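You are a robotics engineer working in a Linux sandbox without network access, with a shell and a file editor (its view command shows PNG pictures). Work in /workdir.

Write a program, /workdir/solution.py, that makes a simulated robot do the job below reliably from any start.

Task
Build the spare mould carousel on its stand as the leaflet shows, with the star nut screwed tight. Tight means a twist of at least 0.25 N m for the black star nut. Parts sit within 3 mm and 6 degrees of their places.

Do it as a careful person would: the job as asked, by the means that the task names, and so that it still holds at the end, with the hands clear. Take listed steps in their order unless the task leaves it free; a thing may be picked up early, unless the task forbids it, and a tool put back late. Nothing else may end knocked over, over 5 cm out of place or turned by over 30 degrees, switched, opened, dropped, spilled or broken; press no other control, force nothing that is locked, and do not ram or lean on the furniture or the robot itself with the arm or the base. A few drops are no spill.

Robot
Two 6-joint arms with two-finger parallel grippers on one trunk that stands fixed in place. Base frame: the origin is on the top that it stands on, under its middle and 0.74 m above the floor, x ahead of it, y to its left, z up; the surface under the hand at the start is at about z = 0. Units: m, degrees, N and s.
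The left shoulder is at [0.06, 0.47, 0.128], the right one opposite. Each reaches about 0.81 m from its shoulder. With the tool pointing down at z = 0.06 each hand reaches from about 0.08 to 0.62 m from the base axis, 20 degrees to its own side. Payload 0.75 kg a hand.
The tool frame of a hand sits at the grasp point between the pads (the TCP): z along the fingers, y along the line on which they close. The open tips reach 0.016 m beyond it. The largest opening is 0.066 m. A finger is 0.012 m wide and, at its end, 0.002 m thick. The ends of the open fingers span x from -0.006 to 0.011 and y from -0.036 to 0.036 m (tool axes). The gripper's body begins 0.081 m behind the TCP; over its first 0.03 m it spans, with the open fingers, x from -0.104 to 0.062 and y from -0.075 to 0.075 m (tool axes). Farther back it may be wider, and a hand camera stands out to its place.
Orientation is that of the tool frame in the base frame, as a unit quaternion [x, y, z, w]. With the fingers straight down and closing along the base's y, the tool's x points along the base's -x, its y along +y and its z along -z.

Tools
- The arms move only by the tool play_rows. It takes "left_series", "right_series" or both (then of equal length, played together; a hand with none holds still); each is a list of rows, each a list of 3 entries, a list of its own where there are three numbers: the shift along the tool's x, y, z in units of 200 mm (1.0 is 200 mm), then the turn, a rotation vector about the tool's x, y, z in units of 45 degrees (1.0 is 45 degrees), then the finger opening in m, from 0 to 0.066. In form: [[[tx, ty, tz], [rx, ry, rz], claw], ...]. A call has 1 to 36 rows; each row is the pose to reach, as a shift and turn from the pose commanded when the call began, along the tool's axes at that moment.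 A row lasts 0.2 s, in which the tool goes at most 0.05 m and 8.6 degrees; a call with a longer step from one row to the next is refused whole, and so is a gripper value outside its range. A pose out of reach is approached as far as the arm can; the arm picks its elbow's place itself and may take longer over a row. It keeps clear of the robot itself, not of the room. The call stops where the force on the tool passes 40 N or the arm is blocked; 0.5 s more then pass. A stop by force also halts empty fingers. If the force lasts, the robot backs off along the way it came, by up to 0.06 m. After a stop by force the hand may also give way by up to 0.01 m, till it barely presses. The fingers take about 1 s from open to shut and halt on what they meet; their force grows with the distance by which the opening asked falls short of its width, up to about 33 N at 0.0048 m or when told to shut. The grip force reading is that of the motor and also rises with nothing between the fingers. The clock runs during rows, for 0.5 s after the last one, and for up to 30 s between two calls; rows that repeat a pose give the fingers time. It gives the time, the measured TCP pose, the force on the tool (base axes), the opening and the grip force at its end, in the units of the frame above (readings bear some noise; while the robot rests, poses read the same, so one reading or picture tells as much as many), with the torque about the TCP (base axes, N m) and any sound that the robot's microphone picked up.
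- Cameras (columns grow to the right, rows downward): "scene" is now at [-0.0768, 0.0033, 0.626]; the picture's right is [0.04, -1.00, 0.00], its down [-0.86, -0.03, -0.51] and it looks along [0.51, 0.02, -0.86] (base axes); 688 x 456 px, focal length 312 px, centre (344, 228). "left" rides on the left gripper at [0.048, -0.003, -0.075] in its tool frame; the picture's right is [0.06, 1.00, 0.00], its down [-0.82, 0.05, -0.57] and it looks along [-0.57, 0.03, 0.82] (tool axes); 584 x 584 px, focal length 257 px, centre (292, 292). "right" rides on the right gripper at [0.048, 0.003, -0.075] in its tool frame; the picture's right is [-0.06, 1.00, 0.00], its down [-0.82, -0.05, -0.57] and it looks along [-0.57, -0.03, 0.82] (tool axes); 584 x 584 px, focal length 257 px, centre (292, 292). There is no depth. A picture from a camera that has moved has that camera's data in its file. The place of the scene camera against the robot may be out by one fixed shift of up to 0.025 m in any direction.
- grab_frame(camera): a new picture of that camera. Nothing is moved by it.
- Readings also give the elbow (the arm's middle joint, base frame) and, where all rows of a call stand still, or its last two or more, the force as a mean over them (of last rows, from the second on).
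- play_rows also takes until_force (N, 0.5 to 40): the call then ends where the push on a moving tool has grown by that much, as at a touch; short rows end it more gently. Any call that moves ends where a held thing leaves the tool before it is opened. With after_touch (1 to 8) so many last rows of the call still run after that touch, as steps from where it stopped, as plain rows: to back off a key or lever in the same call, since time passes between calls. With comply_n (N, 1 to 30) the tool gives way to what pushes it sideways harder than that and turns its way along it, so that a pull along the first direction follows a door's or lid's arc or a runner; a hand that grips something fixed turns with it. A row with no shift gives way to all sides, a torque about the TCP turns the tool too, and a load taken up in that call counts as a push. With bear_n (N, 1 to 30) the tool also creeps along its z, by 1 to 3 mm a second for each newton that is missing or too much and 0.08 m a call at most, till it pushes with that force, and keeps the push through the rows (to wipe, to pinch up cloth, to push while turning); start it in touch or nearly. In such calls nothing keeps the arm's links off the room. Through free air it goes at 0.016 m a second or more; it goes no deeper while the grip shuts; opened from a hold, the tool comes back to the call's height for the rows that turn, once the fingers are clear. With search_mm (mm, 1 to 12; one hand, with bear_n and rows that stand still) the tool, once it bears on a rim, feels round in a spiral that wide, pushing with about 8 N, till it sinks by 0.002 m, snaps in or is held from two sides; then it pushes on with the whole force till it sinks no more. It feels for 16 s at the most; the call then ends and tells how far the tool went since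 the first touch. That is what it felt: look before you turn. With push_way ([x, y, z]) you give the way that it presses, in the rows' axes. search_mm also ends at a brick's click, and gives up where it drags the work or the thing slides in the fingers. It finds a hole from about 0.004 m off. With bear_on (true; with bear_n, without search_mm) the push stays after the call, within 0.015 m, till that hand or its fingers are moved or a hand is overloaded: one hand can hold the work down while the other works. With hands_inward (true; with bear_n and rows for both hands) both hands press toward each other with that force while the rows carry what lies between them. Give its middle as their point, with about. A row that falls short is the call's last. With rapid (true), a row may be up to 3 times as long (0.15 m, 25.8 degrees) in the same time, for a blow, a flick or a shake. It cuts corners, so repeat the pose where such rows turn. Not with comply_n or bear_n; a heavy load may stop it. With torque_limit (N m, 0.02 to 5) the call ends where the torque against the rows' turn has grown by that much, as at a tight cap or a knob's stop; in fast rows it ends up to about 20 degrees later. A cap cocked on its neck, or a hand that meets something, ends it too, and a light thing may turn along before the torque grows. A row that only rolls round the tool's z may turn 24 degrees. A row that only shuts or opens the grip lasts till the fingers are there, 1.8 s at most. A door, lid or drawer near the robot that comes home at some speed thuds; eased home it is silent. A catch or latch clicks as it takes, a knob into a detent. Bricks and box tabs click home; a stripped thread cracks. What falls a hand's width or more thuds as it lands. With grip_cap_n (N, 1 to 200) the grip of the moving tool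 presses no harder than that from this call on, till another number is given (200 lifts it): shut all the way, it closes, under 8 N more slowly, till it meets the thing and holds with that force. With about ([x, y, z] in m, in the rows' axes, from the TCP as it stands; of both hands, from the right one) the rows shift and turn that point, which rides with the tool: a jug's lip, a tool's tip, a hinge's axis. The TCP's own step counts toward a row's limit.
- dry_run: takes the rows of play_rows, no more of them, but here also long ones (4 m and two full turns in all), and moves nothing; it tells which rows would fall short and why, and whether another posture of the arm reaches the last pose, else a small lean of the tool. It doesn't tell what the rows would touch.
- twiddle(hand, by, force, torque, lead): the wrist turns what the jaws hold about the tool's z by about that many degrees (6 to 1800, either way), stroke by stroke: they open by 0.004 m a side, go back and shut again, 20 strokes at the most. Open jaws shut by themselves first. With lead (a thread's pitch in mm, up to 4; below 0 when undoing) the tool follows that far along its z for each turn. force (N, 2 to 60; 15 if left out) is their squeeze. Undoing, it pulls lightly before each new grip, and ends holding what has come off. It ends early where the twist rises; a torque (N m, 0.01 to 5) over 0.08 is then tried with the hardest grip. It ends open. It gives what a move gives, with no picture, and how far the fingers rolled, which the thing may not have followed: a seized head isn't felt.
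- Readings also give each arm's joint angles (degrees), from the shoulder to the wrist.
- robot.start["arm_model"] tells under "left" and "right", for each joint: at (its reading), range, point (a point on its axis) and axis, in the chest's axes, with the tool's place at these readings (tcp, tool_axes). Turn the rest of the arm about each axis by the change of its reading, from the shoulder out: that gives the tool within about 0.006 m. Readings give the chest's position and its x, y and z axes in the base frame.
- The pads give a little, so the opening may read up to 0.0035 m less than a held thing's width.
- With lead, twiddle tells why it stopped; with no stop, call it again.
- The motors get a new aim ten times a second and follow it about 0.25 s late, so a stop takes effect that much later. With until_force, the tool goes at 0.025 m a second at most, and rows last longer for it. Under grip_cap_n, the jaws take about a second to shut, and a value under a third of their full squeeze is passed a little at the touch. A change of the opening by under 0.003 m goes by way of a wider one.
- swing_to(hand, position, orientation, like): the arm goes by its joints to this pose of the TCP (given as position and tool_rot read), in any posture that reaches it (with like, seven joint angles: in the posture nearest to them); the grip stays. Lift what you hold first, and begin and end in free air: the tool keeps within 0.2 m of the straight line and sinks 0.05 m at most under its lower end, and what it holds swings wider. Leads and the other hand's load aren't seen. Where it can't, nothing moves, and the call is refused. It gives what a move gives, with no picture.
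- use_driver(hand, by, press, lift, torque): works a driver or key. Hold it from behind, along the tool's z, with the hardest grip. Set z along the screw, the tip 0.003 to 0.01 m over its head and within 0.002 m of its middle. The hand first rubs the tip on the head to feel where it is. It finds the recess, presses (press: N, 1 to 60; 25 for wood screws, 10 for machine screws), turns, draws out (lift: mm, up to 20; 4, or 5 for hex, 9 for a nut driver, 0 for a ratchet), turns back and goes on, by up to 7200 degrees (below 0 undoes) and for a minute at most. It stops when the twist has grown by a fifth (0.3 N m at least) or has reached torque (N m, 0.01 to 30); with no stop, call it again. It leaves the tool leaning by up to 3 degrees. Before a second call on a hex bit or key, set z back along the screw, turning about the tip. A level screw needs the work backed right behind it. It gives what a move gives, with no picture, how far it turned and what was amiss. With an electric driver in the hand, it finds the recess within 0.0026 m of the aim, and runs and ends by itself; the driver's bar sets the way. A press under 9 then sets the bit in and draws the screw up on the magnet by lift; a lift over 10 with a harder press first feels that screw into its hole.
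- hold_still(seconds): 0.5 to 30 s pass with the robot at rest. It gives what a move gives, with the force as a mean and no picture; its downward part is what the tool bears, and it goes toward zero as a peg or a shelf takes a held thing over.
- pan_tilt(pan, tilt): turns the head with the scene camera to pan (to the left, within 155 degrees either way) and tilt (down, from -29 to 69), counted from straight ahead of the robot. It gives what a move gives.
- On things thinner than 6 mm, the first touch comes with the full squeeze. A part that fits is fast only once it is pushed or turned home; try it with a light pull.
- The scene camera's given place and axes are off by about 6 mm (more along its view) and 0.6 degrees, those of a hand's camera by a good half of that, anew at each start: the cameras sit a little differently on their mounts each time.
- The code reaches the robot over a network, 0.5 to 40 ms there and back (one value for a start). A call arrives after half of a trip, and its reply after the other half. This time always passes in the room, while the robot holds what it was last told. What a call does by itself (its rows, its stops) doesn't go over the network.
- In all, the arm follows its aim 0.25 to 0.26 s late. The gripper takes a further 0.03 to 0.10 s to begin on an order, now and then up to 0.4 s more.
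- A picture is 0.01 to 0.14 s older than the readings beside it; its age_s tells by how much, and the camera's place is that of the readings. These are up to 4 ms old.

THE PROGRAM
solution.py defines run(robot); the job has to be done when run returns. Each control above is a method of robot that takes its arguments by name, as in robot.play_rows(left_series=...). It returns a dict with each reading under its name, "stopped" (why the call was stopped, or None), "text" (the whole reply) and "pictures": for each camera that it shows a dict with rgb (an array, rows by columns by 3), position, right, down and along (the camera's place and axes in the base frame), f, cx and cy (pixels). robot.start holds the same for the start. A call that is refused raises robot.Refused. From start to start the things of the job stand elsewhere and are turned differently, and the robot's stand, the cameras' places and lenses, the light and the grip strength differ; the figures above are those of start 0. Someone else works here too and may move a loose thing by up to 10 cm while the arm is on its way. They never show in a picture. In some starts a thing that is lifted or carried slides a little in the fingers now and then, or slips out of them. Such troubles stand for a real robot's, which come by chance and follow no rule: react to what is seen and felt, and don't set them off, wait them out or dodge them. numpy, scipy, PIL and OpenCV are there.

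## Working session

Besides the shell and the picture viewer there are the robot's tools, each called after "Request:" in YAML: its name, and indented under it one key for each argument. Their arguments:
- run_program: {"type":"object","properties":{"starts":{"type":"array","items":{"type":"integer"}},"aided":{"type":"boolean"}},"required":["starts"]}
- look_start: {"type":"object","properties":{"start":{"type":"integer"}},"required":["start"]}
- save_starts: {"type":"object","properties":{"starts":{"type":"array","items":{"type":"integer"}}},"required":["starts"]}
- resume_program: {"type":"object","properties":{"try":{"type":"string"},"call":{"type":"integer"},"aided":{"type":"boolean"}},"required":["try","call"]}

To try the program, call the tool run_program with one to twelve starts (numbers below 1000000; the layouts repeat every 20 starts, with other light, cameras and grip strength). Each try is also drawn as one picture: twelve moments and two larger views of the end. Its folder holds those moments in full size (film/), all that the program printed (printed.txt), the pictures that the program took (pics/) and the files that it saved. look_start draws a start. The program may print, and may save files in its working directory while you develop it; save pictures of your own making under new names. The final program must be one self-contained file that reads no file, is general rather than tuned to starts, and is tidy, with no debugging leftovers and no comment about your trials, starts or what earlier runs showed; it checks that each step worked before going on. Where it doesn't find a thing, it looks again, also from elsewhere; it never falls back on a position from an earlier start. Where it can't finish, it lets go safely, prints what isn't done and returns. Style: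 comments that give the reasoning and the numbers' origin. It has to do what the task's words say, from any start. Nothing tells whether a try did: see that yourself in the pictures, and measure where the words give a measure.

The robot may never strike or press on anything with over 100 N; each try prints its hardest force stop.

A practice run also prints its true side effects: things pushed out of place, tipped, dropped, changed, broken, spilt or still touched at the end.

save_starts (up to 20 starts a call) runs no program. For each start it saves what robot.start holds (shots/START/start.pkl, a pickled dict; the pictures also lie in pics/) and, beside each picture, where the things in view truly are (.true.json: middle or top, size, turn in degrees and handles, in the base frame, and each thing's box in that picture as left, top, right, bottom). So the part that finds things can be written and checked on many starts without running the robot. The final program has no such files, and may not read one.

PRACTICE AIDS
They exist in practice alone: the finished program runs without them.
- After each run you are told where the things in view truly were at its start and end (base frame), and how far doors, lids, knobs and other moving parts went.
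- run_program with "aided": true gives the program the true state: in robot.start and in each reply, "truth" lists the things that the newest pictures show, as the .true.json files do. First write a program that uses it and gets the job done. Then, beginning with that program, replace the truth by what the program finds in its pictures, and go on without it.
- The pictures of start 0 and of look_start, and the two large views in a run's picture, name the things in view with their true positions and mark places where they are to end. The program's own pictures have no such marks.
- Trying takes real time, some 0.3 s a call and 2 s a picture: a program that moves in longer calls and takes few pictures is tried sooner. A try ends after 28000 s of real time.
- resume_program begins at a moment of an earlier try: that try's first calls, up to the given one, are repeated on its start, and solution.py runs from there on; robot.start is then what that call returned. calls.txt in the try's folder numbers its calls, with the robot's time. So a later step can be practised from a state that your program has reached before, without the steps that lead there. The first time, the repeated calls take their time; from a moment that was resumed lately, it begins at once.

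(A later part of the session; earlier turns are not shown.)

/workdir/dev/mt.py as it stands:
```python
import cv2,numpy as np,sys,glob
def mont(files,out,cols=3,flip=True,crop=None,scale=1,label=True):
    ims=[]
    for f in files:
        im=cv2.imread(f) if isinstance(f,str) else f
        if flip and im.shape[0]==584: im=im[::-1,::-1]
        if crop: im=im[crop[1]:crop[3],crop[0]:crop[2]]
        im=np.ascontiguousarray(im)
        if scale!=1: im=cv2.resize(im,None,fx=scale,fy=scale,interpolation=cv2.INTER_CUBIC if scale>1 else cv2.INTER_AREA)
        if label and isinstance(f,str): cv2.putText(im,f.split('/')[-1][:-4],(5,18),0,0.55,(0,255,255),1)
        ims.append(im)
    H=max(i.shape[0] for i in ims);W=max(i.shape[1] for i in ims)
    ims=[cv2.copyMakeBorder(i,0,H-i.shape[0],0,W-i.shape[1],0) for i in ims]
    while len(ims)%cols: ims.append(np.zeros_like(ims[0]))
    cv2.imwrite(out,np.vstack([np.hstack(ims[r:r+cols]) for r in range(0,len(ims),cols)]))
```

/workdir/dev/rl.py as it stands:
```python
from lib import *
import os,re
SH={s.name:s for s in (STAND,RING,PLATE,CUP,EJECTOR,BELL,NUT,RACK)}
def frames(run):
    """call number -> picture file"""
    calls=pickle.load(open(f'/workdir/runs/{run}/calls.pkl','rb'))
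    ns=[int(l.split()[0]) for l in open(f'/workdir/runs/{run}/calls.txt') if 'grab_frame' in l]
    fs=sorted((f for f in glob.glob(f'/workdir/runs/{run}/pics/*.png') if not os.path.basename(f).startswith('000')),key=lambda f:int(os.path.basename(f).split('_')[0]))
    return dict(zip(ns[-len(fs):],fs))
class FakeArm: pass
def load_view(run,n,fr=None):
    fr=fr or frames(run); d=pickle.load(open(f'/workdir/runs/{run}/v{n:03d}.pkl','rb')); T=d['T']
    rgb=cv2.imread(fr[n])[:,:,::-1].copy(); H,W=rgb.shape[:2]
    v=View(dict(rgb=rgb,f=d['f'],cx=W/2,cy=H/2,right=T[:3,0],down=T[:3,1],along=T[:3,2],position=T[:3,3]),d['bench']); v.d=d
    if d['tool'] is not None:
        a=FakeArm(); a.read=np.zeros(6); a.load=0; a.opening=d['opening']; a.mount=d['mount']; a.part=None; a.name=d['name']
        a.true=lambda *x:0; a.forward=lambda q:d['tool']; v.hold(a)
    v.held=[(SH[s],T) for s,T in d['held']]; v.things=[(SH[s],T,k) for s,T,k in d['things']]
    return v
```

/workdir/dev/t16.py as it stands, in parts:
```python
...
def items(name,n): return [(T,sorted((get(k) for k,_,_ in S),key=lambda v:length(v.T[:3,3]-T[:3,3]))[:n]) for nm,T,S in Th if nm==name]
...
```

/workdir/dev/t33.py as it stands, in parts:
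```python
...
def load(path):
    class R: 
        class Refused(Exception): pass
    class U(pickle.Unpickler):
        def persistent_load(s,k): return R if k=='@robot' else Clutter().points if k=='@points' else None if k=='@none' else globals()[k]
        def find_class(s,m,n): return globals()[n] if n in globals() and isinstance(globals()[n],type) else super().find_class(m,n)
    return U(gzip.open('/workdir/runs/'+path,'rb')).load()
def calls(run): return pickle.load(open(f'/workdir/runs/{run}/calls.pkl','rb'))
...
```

```bash
cd /workdir/dev; python3 t33.py; sed -n '/^250/,/^300/p' ../runs/016_start47/log.txt | cut -c1-200 | head -50
```

```text
253 play_rows elbow [-0.017 -0.485  0.424] wrist [ 0.267 -0.43   0.5  ] tool [ 0.269 -0.429  0.301] [  9. -27. 102.   5. 104.   8.] False
254 play_rows elbow [ 0.247 -0.479  0.37 ] wrist [ 0.526 -0.493  0.261] tool [ 0.549 -0.412  0.08 ] [ -4.  26.  86.  32.  65. -58.] False
256 play_rows elbow [ 0.255 -0.48   0.364] wrist [ 0.535 -0.494  0.257] tool [ 0.554 -0.409  0.078] [ -4.  28.  83.  33.  67. -61.] False
257 play_rows elbow [ 0.255 -0.48   0.364] wrist [ 0.535 -0.494  0.257] tool [ 0.555 -0.409  0.078] [ -4.  28.  83.  33.  67. -61.] False
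258 play_rows elbow [ 0.255 -0.48   0.364] wrist [ 0.535 -0.494  0.257] tool [ 0.554 -0.408  0.078] [ -4.  28.  83.  33.  67. -61.] False
259 play_rows elbow [ 0.255 -0.48   0.364] wrist [ 0.535 -0.494  0.258] tool [ 0.555 -0.409  0.078] [ -4.  28.  83.  33.  67. -61.] True
260 play_rows elbow [ 0.249 -0.481  0.369] wrist [ 0.536 -0.496  0.285] tool [ 0.553 -0.411  0.105] [ -5.  26.  80.  32.  72. -58.] False
261 swing_to elbow [ 0.254 -0.481  0.364] wrist [ 0.54  -0.497  0.274] tool [ 0.551 -0.411  0.094] [ -5.  28.  80.  32.  72. -58.] False
262 play_rows elbow [ 0.291 -0.442  0.327] wrist [ 0.581 -0.407  0.26 ] tool [ 0.55  -0.398  0.063] [ 5. 38. 66.  9. 85. 75.] False
263 play_rows elbow [ 0.299 -0.416  0.312] wrist [ 0.587 -0.35   0.265] tool [ 0.556 -0.385  0.071] [ 11.  41.  58.  -3.  92. 140.] False
265 play_rows elbow [ 0.297 -0.418  0.315] wrist [ 0.585 -0.354  0.263] tool [ 0.557 -0.39   0.068] [ 11.  41.  60.  -3.  90. 141.] False
266 play_rows elbow [ 0.297 -0.417  0.314] wrist [ 0.585 -0.352  0.261] tool [ 0.557 -0.388  0.067] [ 11.  41.  60.  -3.  90. 141.] False
267 play_rows elbow [ 0.297 -0.416  0.313] wrist [ 0.586 -0.351  0.262] tool [ 0.557 -0.387  0.067] [ 11.  41.  59.  -3.  90. 141.] False
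268 play_rows elbow [ 0.297 -0.416  0.314] wrist [ 0.585 -0.351  0.26 ] tool [ 0.556 -0.387  0.066] [ 11.  41.  60.  -3.  90. 141.] False
269 play_rows elbow [ 0.297 -0.415  0.313] wrist [ 0.585 -0.349  0.26 ] tool [ 0.556 -0.386  0.066] [ 12.  41.  60.  -3.  90. 141.] False
270 play_rows elbow [ 0.295 -0.419  0.317] wrist [ 0.584 -0.356  0.264] tool [ 0.559 -0.392  0.069] [ 11.  40.  61.  -3.  89. 141.] True
271 play_rows elbow [ 0.295 -0.419  0.317] wrist [ 0.587 -0.355  0.29 ] tool [ 0.557 -0.391  0.096] [ 11.  40.  56.  -3.  95. 140.] False
272 swing_to elbow [ 0.299 -0.418  0.312] wrist [ 0.59  -0.354  0.276] tool [ 0.555 -0.392  0.083] [ 11.  41.  56.  -3.  95. 140.] False
273 play_rows elbow [ 0.282 -0.46   0.338] wrist [ 0.564 -0.448  0.236] tool [ 0.541 -0.4    0.043] [ 1. 35. 75. 20. 77.  8.] False
274 play_rows elbow [ 0.265 -0.48   0.355] wrist [ 0.537 -0.494  0.229] tool [ 0.542 -0.41   0.047] [ -4.  30.  85.  32.  67. -61.] False
276 play_rows elbow [ 0.265 -0.481  0.355] wrist [ 0.537 -0.494  0.23 ] tool [ 0.547 -0.41   0.05 ] [ -4.  30.  85.  33.  66. -61.] False
277 play_rows elbow [ 0.264 -0.481  0.356] wrist [ 0.538 -0.495  0.233] tool [ 0.548 -0.41   0.052] [ -4.  30.  84.  33.  66. -61.] False
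278 play_rows elbow [ 0.263 -0.481  0.356] wrist [ 0.537 -0.495  0.234] tool [ 0.548 -0.41   0.053] [ -4.  30.  85.  33.  66. -61.] False
279 play_rows elbow [ 0.263 -0.48   0.357] wrist [ 0.537 -0.494  0.235] tool [ 0.549 -0.41   0.054] [ -4.  30.  84.  33.  66. -61.] False
280 play_rows elbow [ 0.262 -0.481  0.357] wrist [ 0.537 -0.495  0.236] tool [ 0.548 -0.41   0.056] [ -4.  30.  84.  33.  66. -61.] False
281 play_rows elbow [ 0.262 -0.481  0.358] wrist [ 0.536 -0.495  0.238] tool [ 0.549 -0.41   0.057] [ -4.  29.  84.  33.  66. -61.] False
282 play_rows elbow [ 0.274 -0.475  0.346] wrist [ 0.539 -0.481  0.205] tool [ 0.55  -0.396  0.024] [ -3.  33.  86.  34.  62. -61.] False
283 play_rows elbow [ 0.273 -0.474  0.347] wrist [ 0.538 -0.479  0.207] tool [ 0.551 -0.395  0.026] [ -3.  32.  86.  34.  62. -62.] False
284 play_rows elbow [ 0.273 -0.474  0.347] wrist [ 0.538 -0.479  0.207] tool [ 0.552 -0.395  0.026] [ -3.  32.  86.  34.  61. -62.] False
285 play_rows elbow [ 0.273 -0.474  0.347] wrist [ 0.538 -0.479  0.207] tool [ 0.552 -0.395  0.026] [ -3.  32.  86.  34.  61. -62.] False
286 play_rows elbow [ 0.26  -0.474  0.359] wrist [ 0.537 -0.479  0.244] tool [ 0.55  -0.396  0.064] [ -3.  29.  84.  32.  66. -59.] False
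287 play_rows elbow [ 0.153 -0.299  0.364] wrist [ 0.295 -0.036  0.331] tool [ 0.409 -0.091  0.177] [ 60.  28.  69. -34.  83. -81.] False
288 play_rows elbow [ 0.106 -0.271  0.356] wrist [0.171 0.013 0.285] tool [ 0.333 -0.013  0.172] [ 76.  30.  74. -51.  79. -84.] False
250   look left step [-0.06  0.06  0.07 -0.79 -0.32  0.22] mo9/1 mo9/2 mo9/1 mo10/1 mo9/2 | map 16
250 placed False [0. 0. 0. 0. 0. 0.]
252   look left step [-0.12  0.04 -0.1  -0.42 -0.52 -0.51] pl9/2 mo9/1 mo9/1 mo7/5 mo9/1 mo9/1 ej10/0 ej9/0 ej10/1 ej9/0 | map 16
252 PLAN ejector [ 0.56 -0.37  0.01] right tilt -55 cost 6.264 final
255   look right step [ 0.05  0.04 -0.    0.6  -0.25 -0.36] ra9/2 ej8/1 | map 16
255 pick ejector moved [ 1.91 -1.36  0.54] room 1.168
259    >> play_rows {} stopped in row 6 (right hand): the arm was blocked (forearm on something outside); the commanded pose is now the measured one | right joints allow a turn about the tool's z of: 
259 TROUBLE the right arm stopped: stopped in row 6 (right hand): the arm was blocked (forearm on something outside); the commanded pose is now the measured one
261 PLAN ejector [ 0.57 -0.37  0.01] right tilt 90 cost 3.284 [ 0.34 -0.22  0.  ]
264   look right step [-0.02 -0.02 -0.01 -0.18  0.36 -0.18] ej6/1 | map 16
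264 pick ejector moved [ 0.12 -0.03  0.25] room 1.965
270    >> play_rows {} stopped in row 4 (right hand): the arm was blocked (forearm on something outside); the commanded pose is now the measured one | right joints allow a turn about the tool's z of: 
270 TROUBLE the right arm stopped: stopped in row 4 (right hand): the arm was blocked (forearm on something outside); the commanded pose is now the measured one
272 PLAN ejector [ 0.57 -0.37  0.01] right tilt -55 cost 8.762 final
275   look right step [ 0.02  0.03  0.    0.32 -0.44  0.07] ej8/3 | map 16
275 pick ejector moved [ 0.22 -0.05  0.51] room 1.202
284 at [ 0.03 -0.17 -2.23]
285 grip 0.032
289 held (0.79, 0.45, array([-0.05,  0.04,  0.02,  0.91, -0.45, -0.75]))
289   look right step [-0.13 -0.   -0.01 -1.21 -0.35  0.19] mo8/2 mo9/1 ej9/0 | map 15
292 sinks 42 [-0.96 -0.16 40.94]
293 sinks 37 [-0.7  -0.58 36.68]
296   look right step [-0.06 -0.01 -0.03 -0.94 -0.18  0.22] mo9/2 mo9/1 mo9/2 ej9/1 ej10/0 | map 16
296 placed True [-0.01  0.03  0.07  0.11  0.03 -0.33]
296 PLAN clamp bell [ 0.44 -0.15  0.02] right tilt 30 cost 1.09 final
299   look right step [ 0.2   0.01 -0.12  0.18 -0.11 -0.75] be8/2 mo9/3 | map 16
299 pick clamp bell moved [ 0.08 -0.07 -0.03] room 2.718
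301 at [-1.05  0.51 -0.53]
302 grip 0.0533
305 held (0.87, 0.87, array([ 0.47,  0.05, -0.12, -0.4 , -0.95,  0.21]))
305   look right step [ 0.04 -0.07 -0.01 -0.43 -0.14  0.15] mo9/1 mo9/0 | map 15
309 sinks 25 [-0.11 -0.17 25.37]
314 sinks -1 [ 0.95  1.63 13.11]
316 held (0.81, 0.9, array([-3.49,  0.86,  0.02, -0.68, -2.82,  0.58]))
316   look right step [ 0.1  -0.03  0.02 -0.49  0.44  0.93] mo9/1 mo9/2 mo9/1 mo9/2 ej8/1 ej8/1 | map 15
318 sinks -1 [0.16 0.37 0.69]
321   look right step [ 0.05  0.03 -0.04 -0.22 -0.02  0.3 ] mo9/1 mo9/1 mo9/1 ej10/0 be9/0 | map 16
321 placed True [ 0.2  -0.24  1.57 -0.19 -0.08 -0.21]
321 PLAN star nut [0.36 0.24 0.01] left tilt 0 cost 0.5312 final
324   look left step [ 0.01 -0.02 -0.01 -0.19 -0.08 -0.25] nu8/1 | map 16
324 pick star nut moved [ 0.07  0.05 -0.04] room 1.29
328 at [ 0.17  0.59 -0.09]
329 grip 0.045
333 held (0.87, 0.93, array([ 0.34,  0.22, -0.19, -0.43, -0.53, -0.36]))
333   look left step [-0.08 -0.03 -0.16  0.61 -0.54 -0.29] mo9/1 mo9/1 mo9/1 mo9/1 ej9/0 ej10/2 be9/1 | map 15
336 sinks 10.2 [0.28 0.09 9.61]
337 sinks 5 [0.13 0.38 9.77]
338    >> play_rows {'torque_limit': 0.2} None | left joints allow a turn about the tool's z of: [10.0, -340.0] / hardest press of base, trunk or arm so far: 44 N / stops so far: 2
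341   look left step [-0.04  0.02 -0.13  0.79  0.18 -0.36] mo9/1 mo8/2 mo8/1 mo9/1 mo9/1 ej10/1 ej10/1 ej10/1 ej10/1 ej10/1 be9/1 nu9/0 | map 16
341 placed True [-0.13 -0.15  0.52 -0.07  0.62  0.06]
```

View /workdir/runs/016_start47/film.png

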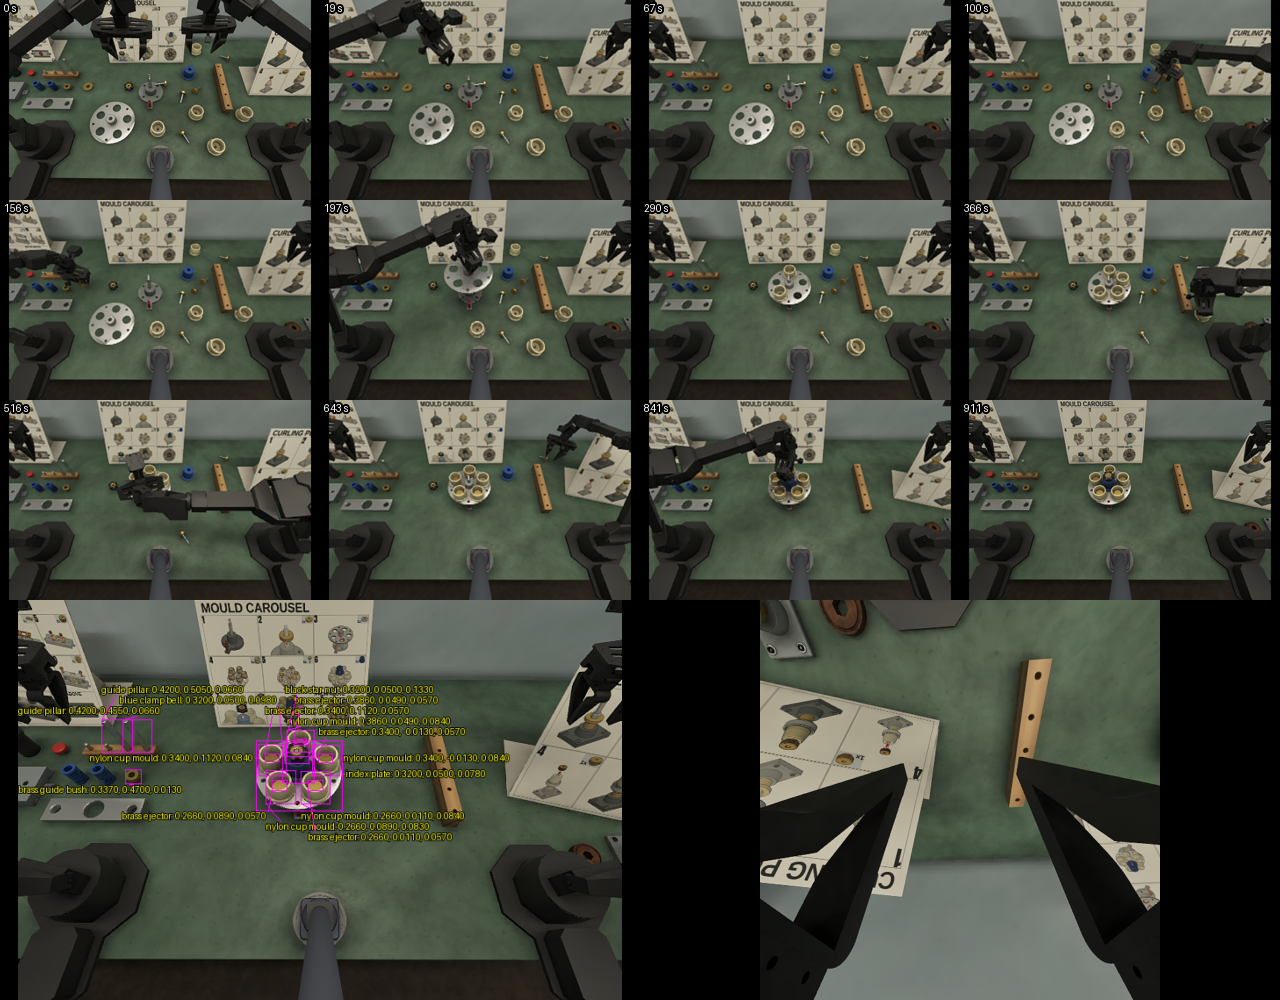

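View /workdir/view/a.png

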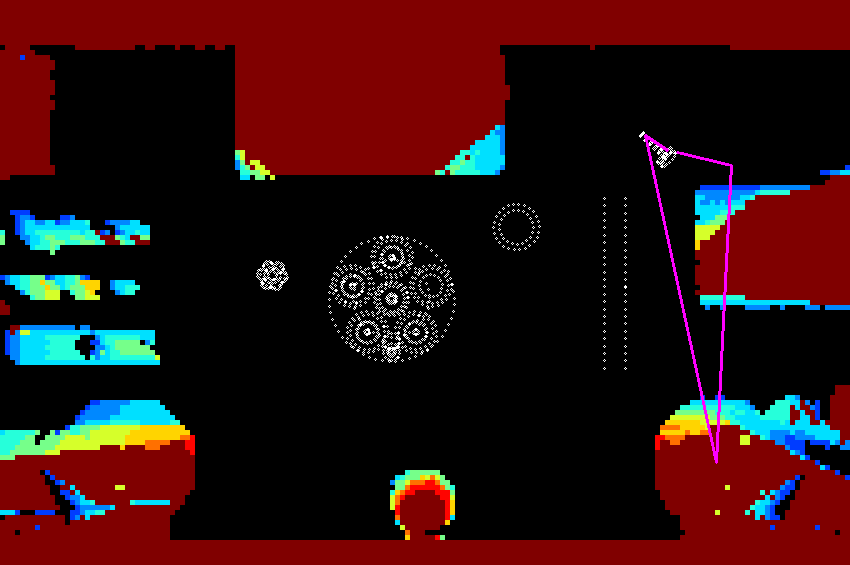

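```bash
cd /workdir/dev; cat > t35.py <<'E'
from t33 import *
last=None
for i,(n,k,r) in enumerate(calls('016_start47'),1):
    for t in r.get('truth') or []:
        if 'leaf' in t['name']:
            s=str({a:b for a,b in t.items() if a not in('box','boxes')})
            if 'curl' in s and s!=last: print(i,s[:400]); last=s
E
python3 t35.py | head -20; ls ../runs/016_start47/film; python3 - <<'E'
import sys; sys.path.insert(0,'/workdir/dev')
from mt import *
fs=sorted(glob.glob('/workdir/runs/016_start47/film/*'))
mont([fs[2],fs[7],fs[8],fs[9]],'/workdir/view/a.png',2)
E
```

```text
7 {'name': 'curling punch leaflet', 'centre': [0.404, -0.65, 0.133], 'size': [0.42, 0.193, 0.265], 'yaw': -90.0, 'tilt': 0, 'foot_top_z': [0.0, 0.265]}
262 {'name': 'curling punch leaflet', 'centre': [0.369, -0.603, 0.137], 'size': [0.42, 0.193, 0.265], 'yaw': -100.0, 'tilt': 1, 'foot_top_z': [0.0, 0.275]}
263 {'name': 'curling punch leaflet', 'centre': [0.371, -0.576, 0.169], 'size': [0.42, 0.193, 0.265], 'yaw': -101.0, 'tilt': 11, 'foot_top_z': [0.0, 0.339]}
265 {'name': 'curling punch leaflet', 'centre': [0.37, -0.578, 0.167], 'size': [0.42, 0.193, 0.265], 'yaw': -101.0, 'tilt': 10, 'foot_top_z': [0.0, 0.334]}
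266 {'name': 'curling punch leaflet', 'centre': [0.37, -0.577, 0.168], 'size': [0.42, 0.193, 0.265], 'yaw': -101.0, 'tilt': 10, 'foot_top_z': [0.0, 0.335]}
267 {'name': 'curling punch leaflet', 'centre': [0.37, -0.576, 0.169], 'size': [0.42, 0.193, 0.265], 'yaw': -101.0, 'tilt': 10, 'foot_top_z': [0.0, 0.337]}
269 {'name': 'curling punch leaflet', 'centre': [0.37, -0.576, 0.169], 'size': [0.42, 0.193, 0.265], 'yaw': -101.0, 'tilt': 11, 'foot_top_z': [0.0, 0.339]}
270 {'name': 'curling punch leaflet', 'centre': [0.368, -0.58, 0.165], 'size': [0.42, 0.193, 0.265], 'yaw': -101.0, 'tilt': 9, 'foot_top_z': [0.0, 0.33]}
271 {'name': 'curling punch leaflet', 'centre': [0.365, -0.594, 0.133], 'size': [0.42, 0.193, 0.265], 'yaw': -101.0, 'tilt': 0, 'foot_top_z': [0.0, 0.265]}
331 {'name': 'curling punch leaflet', 'centre': [0.329, -0.694, 0.133], 'size': [0.42, 0.193, 0.265], 'yaw': -105.0, 'tilt': 0, 'foot_top_z': [0.0, 0.265]}
00_0s.png
01_19s.png
02_67s.png
03_100s.png
04_156s.png
05_197s.png
06_290s.png
07_366s.png
08_516s.png
09_643s.png
10_841s.png
11_911s.png
```

View /workdir/view/a.png

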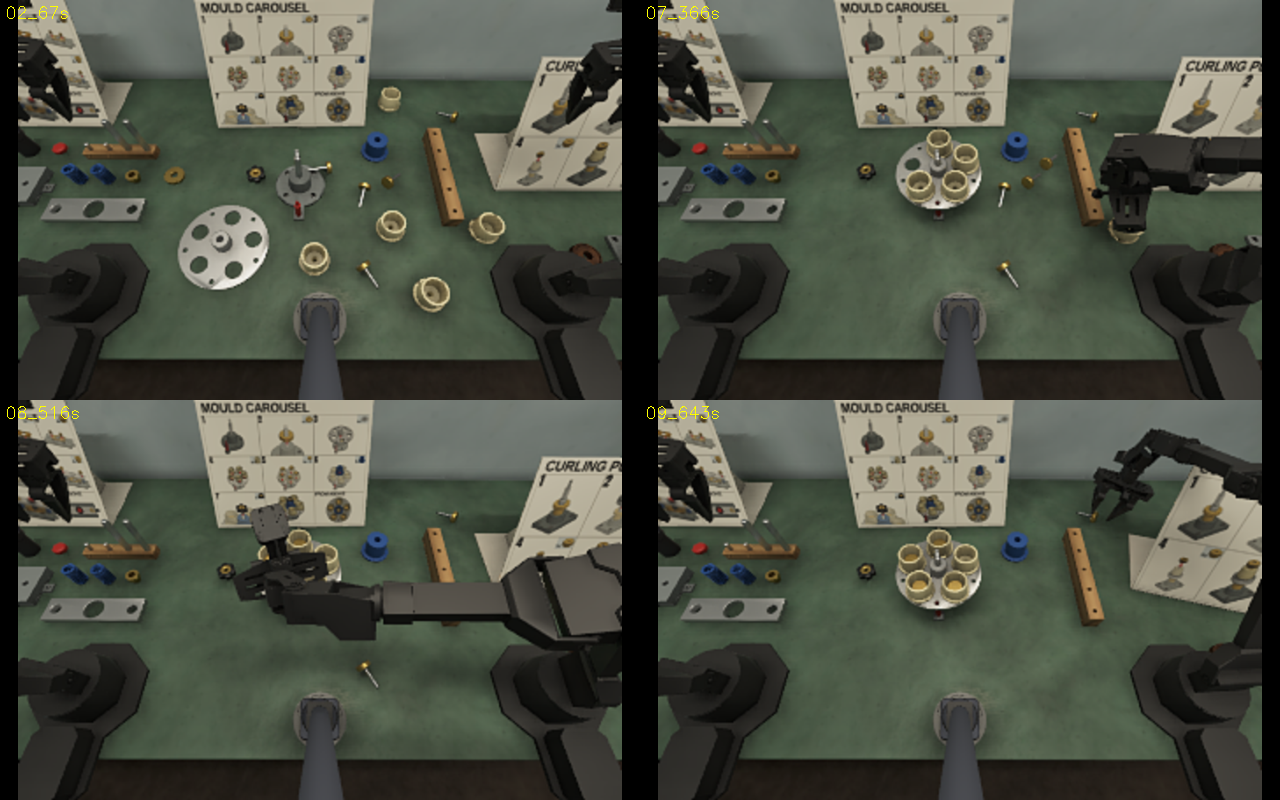

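```bash
cd /workdir; grep -E 'PLAN ej|TROUBLE|SEARCH|STRUCK|placed F|held|sinks' runs/016_start51/log.txt | awk '$1>190' | cut -c1-150 | head -90
```

```text
198 held (0.93, 0.97, array([ 0.55,  0.18,  0.14, -0.12, -0.02,  0.33]))
202 sinks -1 [ 0.91 -0.31  0.33]
205 PLAN ejector [ 0.59 -0.2   0.01] right tilt 35 cost 1.258 final
215 held (0.88, 0.58, array([-0.14, -0.63,  0.08,  1.89,  0.39, -0.13]))
223 sinks 42 [ 0.12  1.08 42.67]
224 sinks 37 [-0.26  0.21 37.48]
227 PLAN ejector [ 0.3  -0.29  0.03] right tilt 20 cost 1.317 final
229 TROUBLE there is no room at the ejector
229 PLAN ejector [ 0.41 -0.24  0.01] right tilt 55 cost 1.618 final
240 held (0.84, 0.43, array([ 0.15, -1.92,  0.11,  1.51,  0.42, -0.54]))
245 sinks 42 [-0.27  0.39 44.18]
246 sinks 37 [-0.34  0.42 39.32]
249 placed False [0. 0. 0. 0. 0. 0.]
251 PLAN ejector [ 0.57 -0.34  0.01] right tilt 65 cost 1.883 final
260 held (0.87, 0.38, array([ 0.59, -1.24, -0.09,  1.59,  0.74,  0.15]))
266 sinks 42 [ 0.38  0.44 44.  ]
267 sinks 37 [ 0.01  0.72 40.05]
270 placed False [0. 0. 0. 0. 0. 0.]
272 PLAN ejector [ 0.3  -0.28  0.03] right tilt 20 cost 5.187 final
276 TROUBLE the ejector is not where it was
276 SEARCH ['ejector']
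281 PLAN ejector [ 0.15 -0.    0.01] right tilt 90 cost 3.304 [ 0.12 -0.31  0.  ]
290 held (0.75, 0.9, array([-0.94, -0.27,  0.01, -0.4 , -0.51,  0.45]))
292 sinks -0.5 [ 0.22  0.25 -0.4 ]
295 PLAN ejector [ 0.12 -0.28  0.01] right tilt 35 cost 2.92 final
303 held (0.88, 0.5, array([-0.34, -1.27, -0.06,  0.81,  0.12,  0.56]))
307 sinks 42 [ 0.13  1.86 43.05]
308 sinks 37 [ 0.28 -0.16 35.75]
313 TROUBLE there is no way to take the ejector
315 TROUBLE there is no way to take the ejector
315 PLAN ejector [ 0.3  -0.29  0.02] right tilt 45 cost 5.176 final
318 TROUBLE the ejector is not where it was
318 SEARCH ['ejector']
325 TROUBLE there is no way to take the ejector
325 PLAN ejector [ 0.3  -0.29  0.03] right tilt 35 cost 2.613 final
327 TROUBLE the ejector is not where it was
327 SEARCH ['ejector']
331 PLAN ejector [ 0.3  -0.29  0.02] right tilt -35 cost 6.765 final
333 TROUBLE the ejector is not where it was
333 SEARCH ['ejector']
337 PLAN ejector [ 0.3  -0.29  0.02] right tilt -45 cost 9.369 final
346 held (0.49, 0.86, array([ 5.9 , -0.59, -0.42,  1.05,  3.87,  7.89]))
346 TROUBLE the ejector does not show clearly in the fingers
349 held (0.57, 0.81, array([ 5.31, -1.22,  0.02,  1.61,  4.45, -5.36]))
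351 held (0.64, 0.81, array([ 0.82, -0.19,  0.  ,  0.14,  0.63,  0.53]))
353 sinks -0.5 [-0.15  0.76  5.48]
356 placed False [0. 0. 0. 0. 0. 0.]
359 PLAN ejector [0.11 0.21 0.01] left tilt 65 cost 1.961 final
361 TROUBLE the ejector is not where it was
361 SEARCH ['ejector']
365 PLAN ejector [0.11 0.21 0.01] left tilt -35 cost 4.811 final
374 held (1.0, 1.0, array([ 0.13,  0.22, -1.21, -1.01, -0.19, -2.69]))
377 sinks 42 [ 0.49 -0.77 42.57]
378 sinks 37 [ 0.61 -0.63 37.1 ]
392 held (0.73, 0.9, array([-0.7 ,  0.03,  0.06, -0.03,  0.53,  0.52]))
395 sinks 25 [-0.85 -0.19 24.75]
397 sinks -1 [0.11 0.82 0.23]
410 held (0.87, 0.93, array([ 0.3 ,  0.04, -0.11, -0.07, -0.15,  0.38]))
413 sinks 10.2 [-0.13 -0.17 11.32]
414 sinks 5 [0.12 0.08 9.91]
```

```bash
cd /workdir/dev; python3 t34.py
```

```text
(no output)
```

View /workdir/view/a.png

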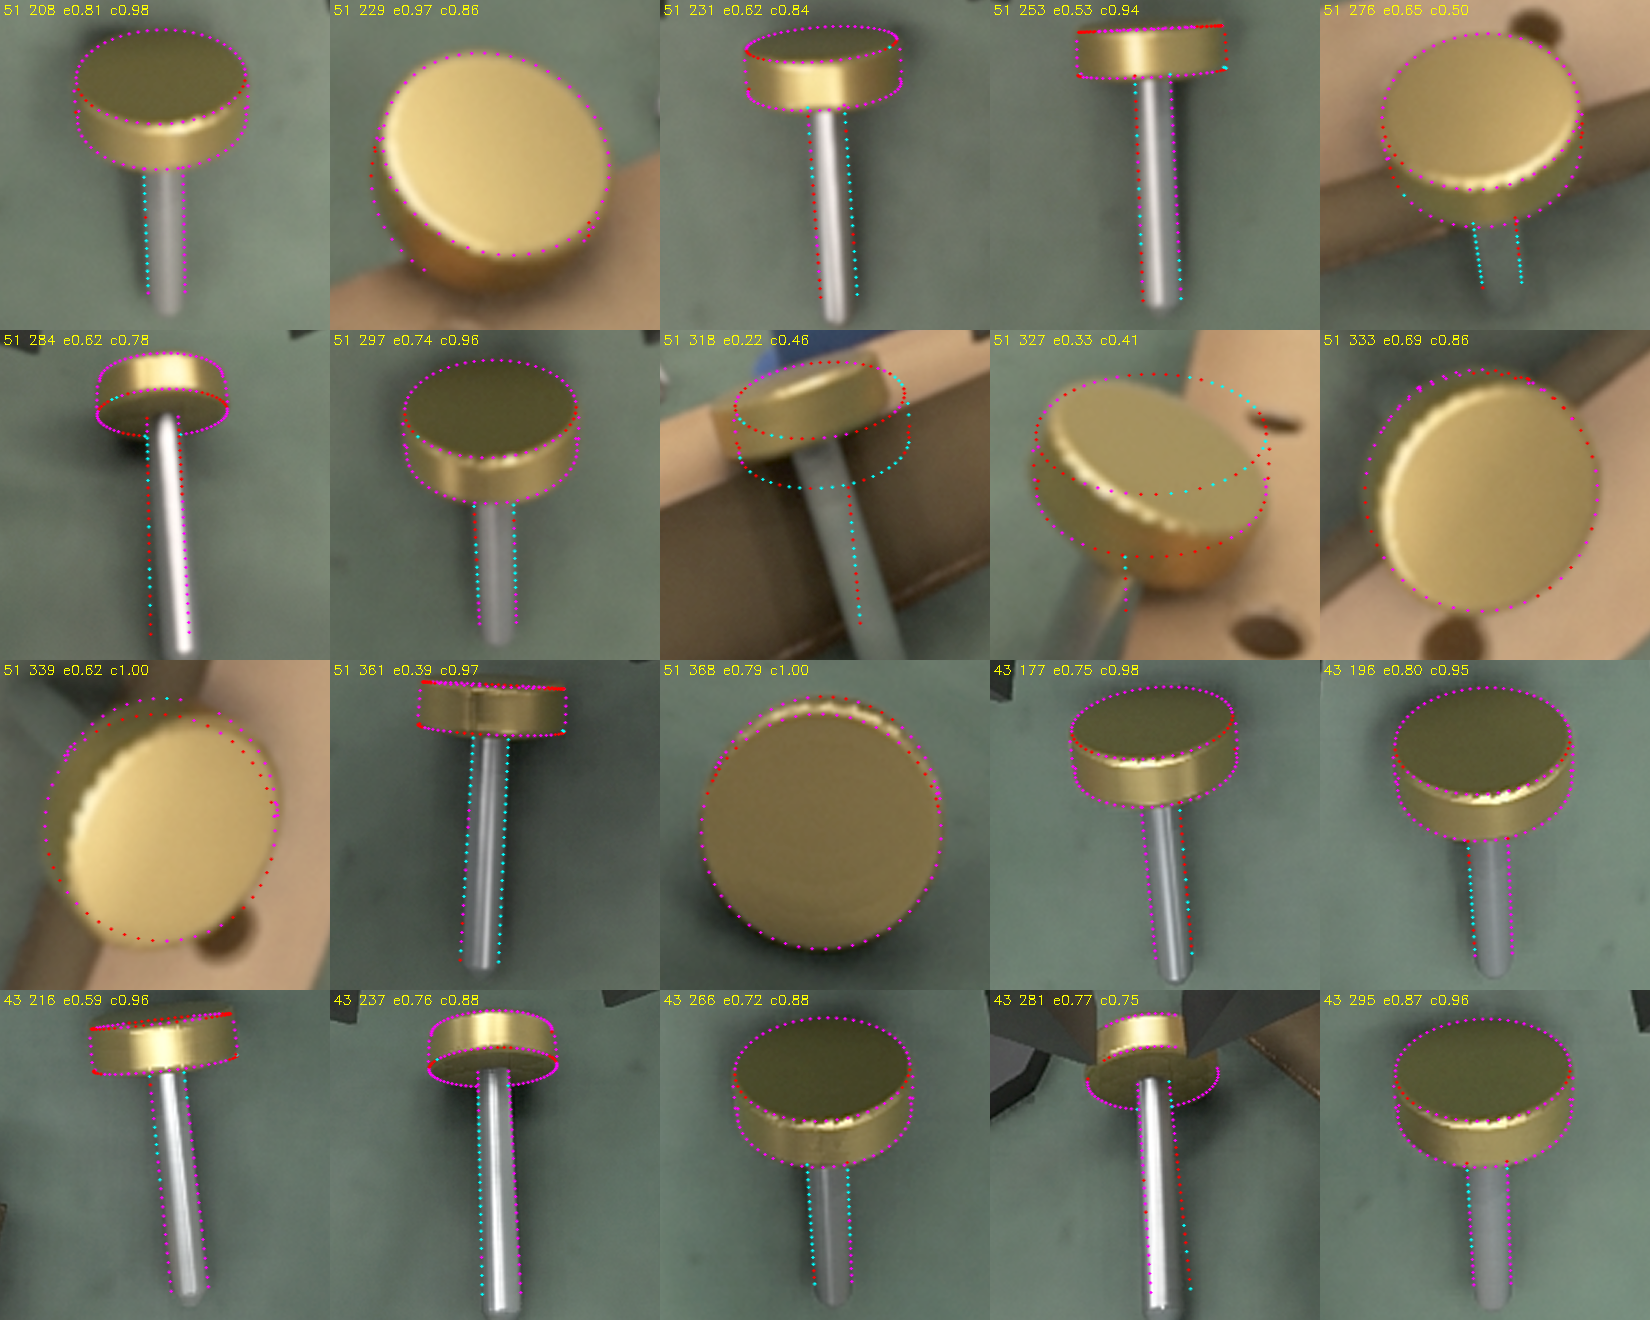

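```bash
cd /workdir/dev; cat t22.py | head -60; cat t30.py; python3 - <<'E'
import pickle
d=pickle.load(open('/workdir/runs/016_start51/v229.pkl','rb'))
for t in d['truth']:
    if 'eject' in t['name']: print(t)
for s,T,k in d['things']:
    if s=='ejector': print(T[:3,2].round(2),(T[:3,3]+.03*T[:3,2]).round(3))
E
ls ../runs/01[1-5]*/ | grep -c '^v'
```

```text
from rl import *
from scipy.optimize import least_squares
np.set_printoptions(precision=2)
RUNS=['011_start0','012_start20','012_start21','012_start22']
def gather(shape,runs=RUNS,near=.19):
    out=[]
    for run in runs:
        fr=frames(run)
        for n in fr:
            if not os.path.exists(f'/workdir/runs/{run}/v{n:03d}.pkl'): continue
            d=pickle.load(open(f'/workdir/runs/{run}/v{n:03d}.pkl','rb'))
            c=[(T,'held') for s,T in d['held'] if s==shape.name]+[(T,'map') for s,T,k in d['things'] if s==shape.name and k and length(T[:3,3]-d['T'][:3,3])<near]
            for T,kind in c: out.append((run,n,T,kind))
    return out
def refine2(make,p,items,rounds=(6,4,3,2,2),sig=1.5):
    """items: (view,T,sigmas6 (deg,mm; base axes),others)"""
    p=np.array(p,float); p0=p.copy(); n=len(p); m=len(items); x=np.zeros(n+6*m); U=np.array([.01745]*3+[1e-3]*3)
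    S=np.concatenate([[sig]*n]+[it[2] for it in items])
    for reach in rounds:
      for it_ in range(2):
        p=p0+x[:n]; sh=make(p); eps=1e-4; Ss=[make(p+eps*e) for e in np.eye(n)]; H=np.diag(1/S**2); g=-x/S**2; res=[]; P=[]
        for i,(v,T0,_,oth) in enumerate(items):
            mid=pose(at=carry(T0,sh.middle[None])[0]); f=lambda s:mid@nudge(s*U)@inverse(mid)@T0
            s=x[n+6*i:][:6]; T=f(s); P.append(T); eye=(inverse(T)@v.T)[:3,3]; pitch=3*length(eye-sh.middle)/v.f
            pts,_=sh.outline(eye,pitch); keep=~sh.hides(pts,eye)&v.shows(carry(T,pts),oth); _,uv,nr=v.outline(sh,T,oth)
            if len(uv)<10: continue
            pr,st=v.profiles(uv,nr,reach); off,sg=peaks(length((pr[:,2:]-pr[:,:-2])*[sh.shade,1,1]),st[1:-1],reach)
            w=np.clip((sg-2)/10,0,1)/(1+(off/(.3*reach))**2)
            cols=[]
            for s2 in Ss:
                q=s2.outline(eye,pitch)[0]
                cols.append(((v.project(carry(T,q[keep]))-uv)*nr).sum(1)/eps if len(q)==len(pts) else np.zeros(len(uv)))
            cols+=[((v.project(carry(f(s+1e-4*e),pts[keep]))-uv)*nr).sum(1)/1e-4 for e in np.eye(6)]
            J=np.array(cols).T; idx=np.r_[np.arange(n),n+6*i+np.arange(6)]
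            H[np.ix_(idx,idx)]+=J.T@(J*w[:,None]); g[idx]+=J.T@(w*off); res.append(np.mean((abs(off)<1)&(sg>3.5)))
        x+=np.linalg.solve(H,g)
    print('params',p0+x[:n],'edges',np.round(res,2),np.mean(res).round(3))
    return make(p0+x[:n]),P
if __name__=='__main__':
    items=[]
    for run,n,T,kind in gather(RING):
        v=load_view(run,n)
        items.append((v,T,[2,2,.1,3,3,3] if kind=='held' else [.3,.3,.1,2,2,.4],[(s,U) for s,U,k in v.things if s is STAND and kind=='map']))
        if kind=='map' and T[2,3]>.04: T[2,3]=.0503
    for shade in (.5,.15):
        def make(p): return Shape('r',tubes=[('brass',p[2]-.2,p[0]-.2,0.2,9.8)],rims=[(p[0],p[1]),(p[2],p[3]),(p[4],p[5]),(p[6],p[7])],mark=('brass',25,0,0,8),shade=shade)
        sh,P=refine2(make,[24.6,9.7,8.8,9.7,24.6,.5,8.4,.8],items)
        if shade==.5: mont([draw(it[0],sh,T,size=270,pad=8,others=it[3]) for it,T in zip(items,P)][:20],'/workdir/view/a.png',cols=5,flip=False)
# false confirmations of ejectors in empty cups, and true ones
from rl import *
import sys
for run in ['011_start0','012_start20','012_start21','012_start22','013_start20']:
    try: fr=frames(run)
    except Exception as e: print(run,e); continue
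    res={True:[],False:[]}
    for n in fr:
        f=f'/workdir/runs/{run}/v{n:03d}.pkl'
        if not os.path.exists(f): continue
        d=pickle.load(open(f,'rb'))
        cups=[T for s,T,k in d['things'] if s=='cup mould' and k and T[2,3]>.05]
        if not cups or d['tool'] is None or not d['truth']: continue
        v=load_view(run,n,fr); w=World([])
        for s,T,k in v.things:
            if not(s is EJECTOR and T[2,2]>.99): w.add(s,T,FITTED)
        for T in cups:
            t=w.add(EJECTOR,T@shift(z=-.034),FITTED); s=w.track(v,t); w.things.remove(t)
            there=any('ejector' in x['name'] and length(np.array(x['centre'])-t.middle)<.012 for x in d['truth'])
            mapped=any(s_ is EJECTOR and length(T_[:3,3]-t.T[:3,3])<.01 for s_,T_,k in v.things)
            if s: res[there or mapped].append((n,round(s.edges,2),round(s.colours,2),round(s.shown,2),s.good))
    print(run,'there',len(res[True]),'not good',[r for r in res[True] if not r[-1]])
    print('   empty',len(res[False]),'max colours',sorted(res[False],key=lambda r:-r[2])[:5])
{'name': 'brass ejector', 'centre': [0.41, -0.234, 0.011], 'size': [0.033, 0.033, 0.06], 'yaw': 117.0, 'tilt': 75, 'foot_top_z': [-0.013, 0.035]}
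{'name': 'brass ejector', 'centre': [0.577, -0.338, 0.011], 'size': [0.033, 0.033, 0.06], 'yaw': 178.0, 'tilt': 75, 'foot_top_z': [-0.014, 0.035]}
{'name': 'brass ejector', 'centre': [0.155, -0.002, 0.011], 'size': [0.033, 0.033, 0.06], 'yaw': -76.0, 'tilt': 75, 'foot_top_z': [-0.017, 0.039]}
{'name': 'brass ejector', 'centre': [0.303, -0.279, 0.029], 'size': [0.033, 0.033, 0.06], 'yaw': -171.0, 'tilt': 17, 'foot_top_z': [-0.005, 0.064]}
{'name': 'brass ejector', 'centre': [0.387, 0.051, 0.057], 'size': [0.033, 0.033, 0.06], 'yaw': 157.0, 'tilt': 0, 'foot_top_z': [0.027, 0.087]}
[0.05 0.98 0.21] [ 0.573 -0.342  0.01 ]
[0.87 0.44 0.23] [ 0.405 -0.236  0.01 ]
[-0.96 -0.14  0.26] [ 0.152 -0.002  0.011]
[0. 0. 1.] [0.384 0.049 0.057]
[-0.07 -0.27  0.96] [ 0.3   -0.28   0.028]
435
```

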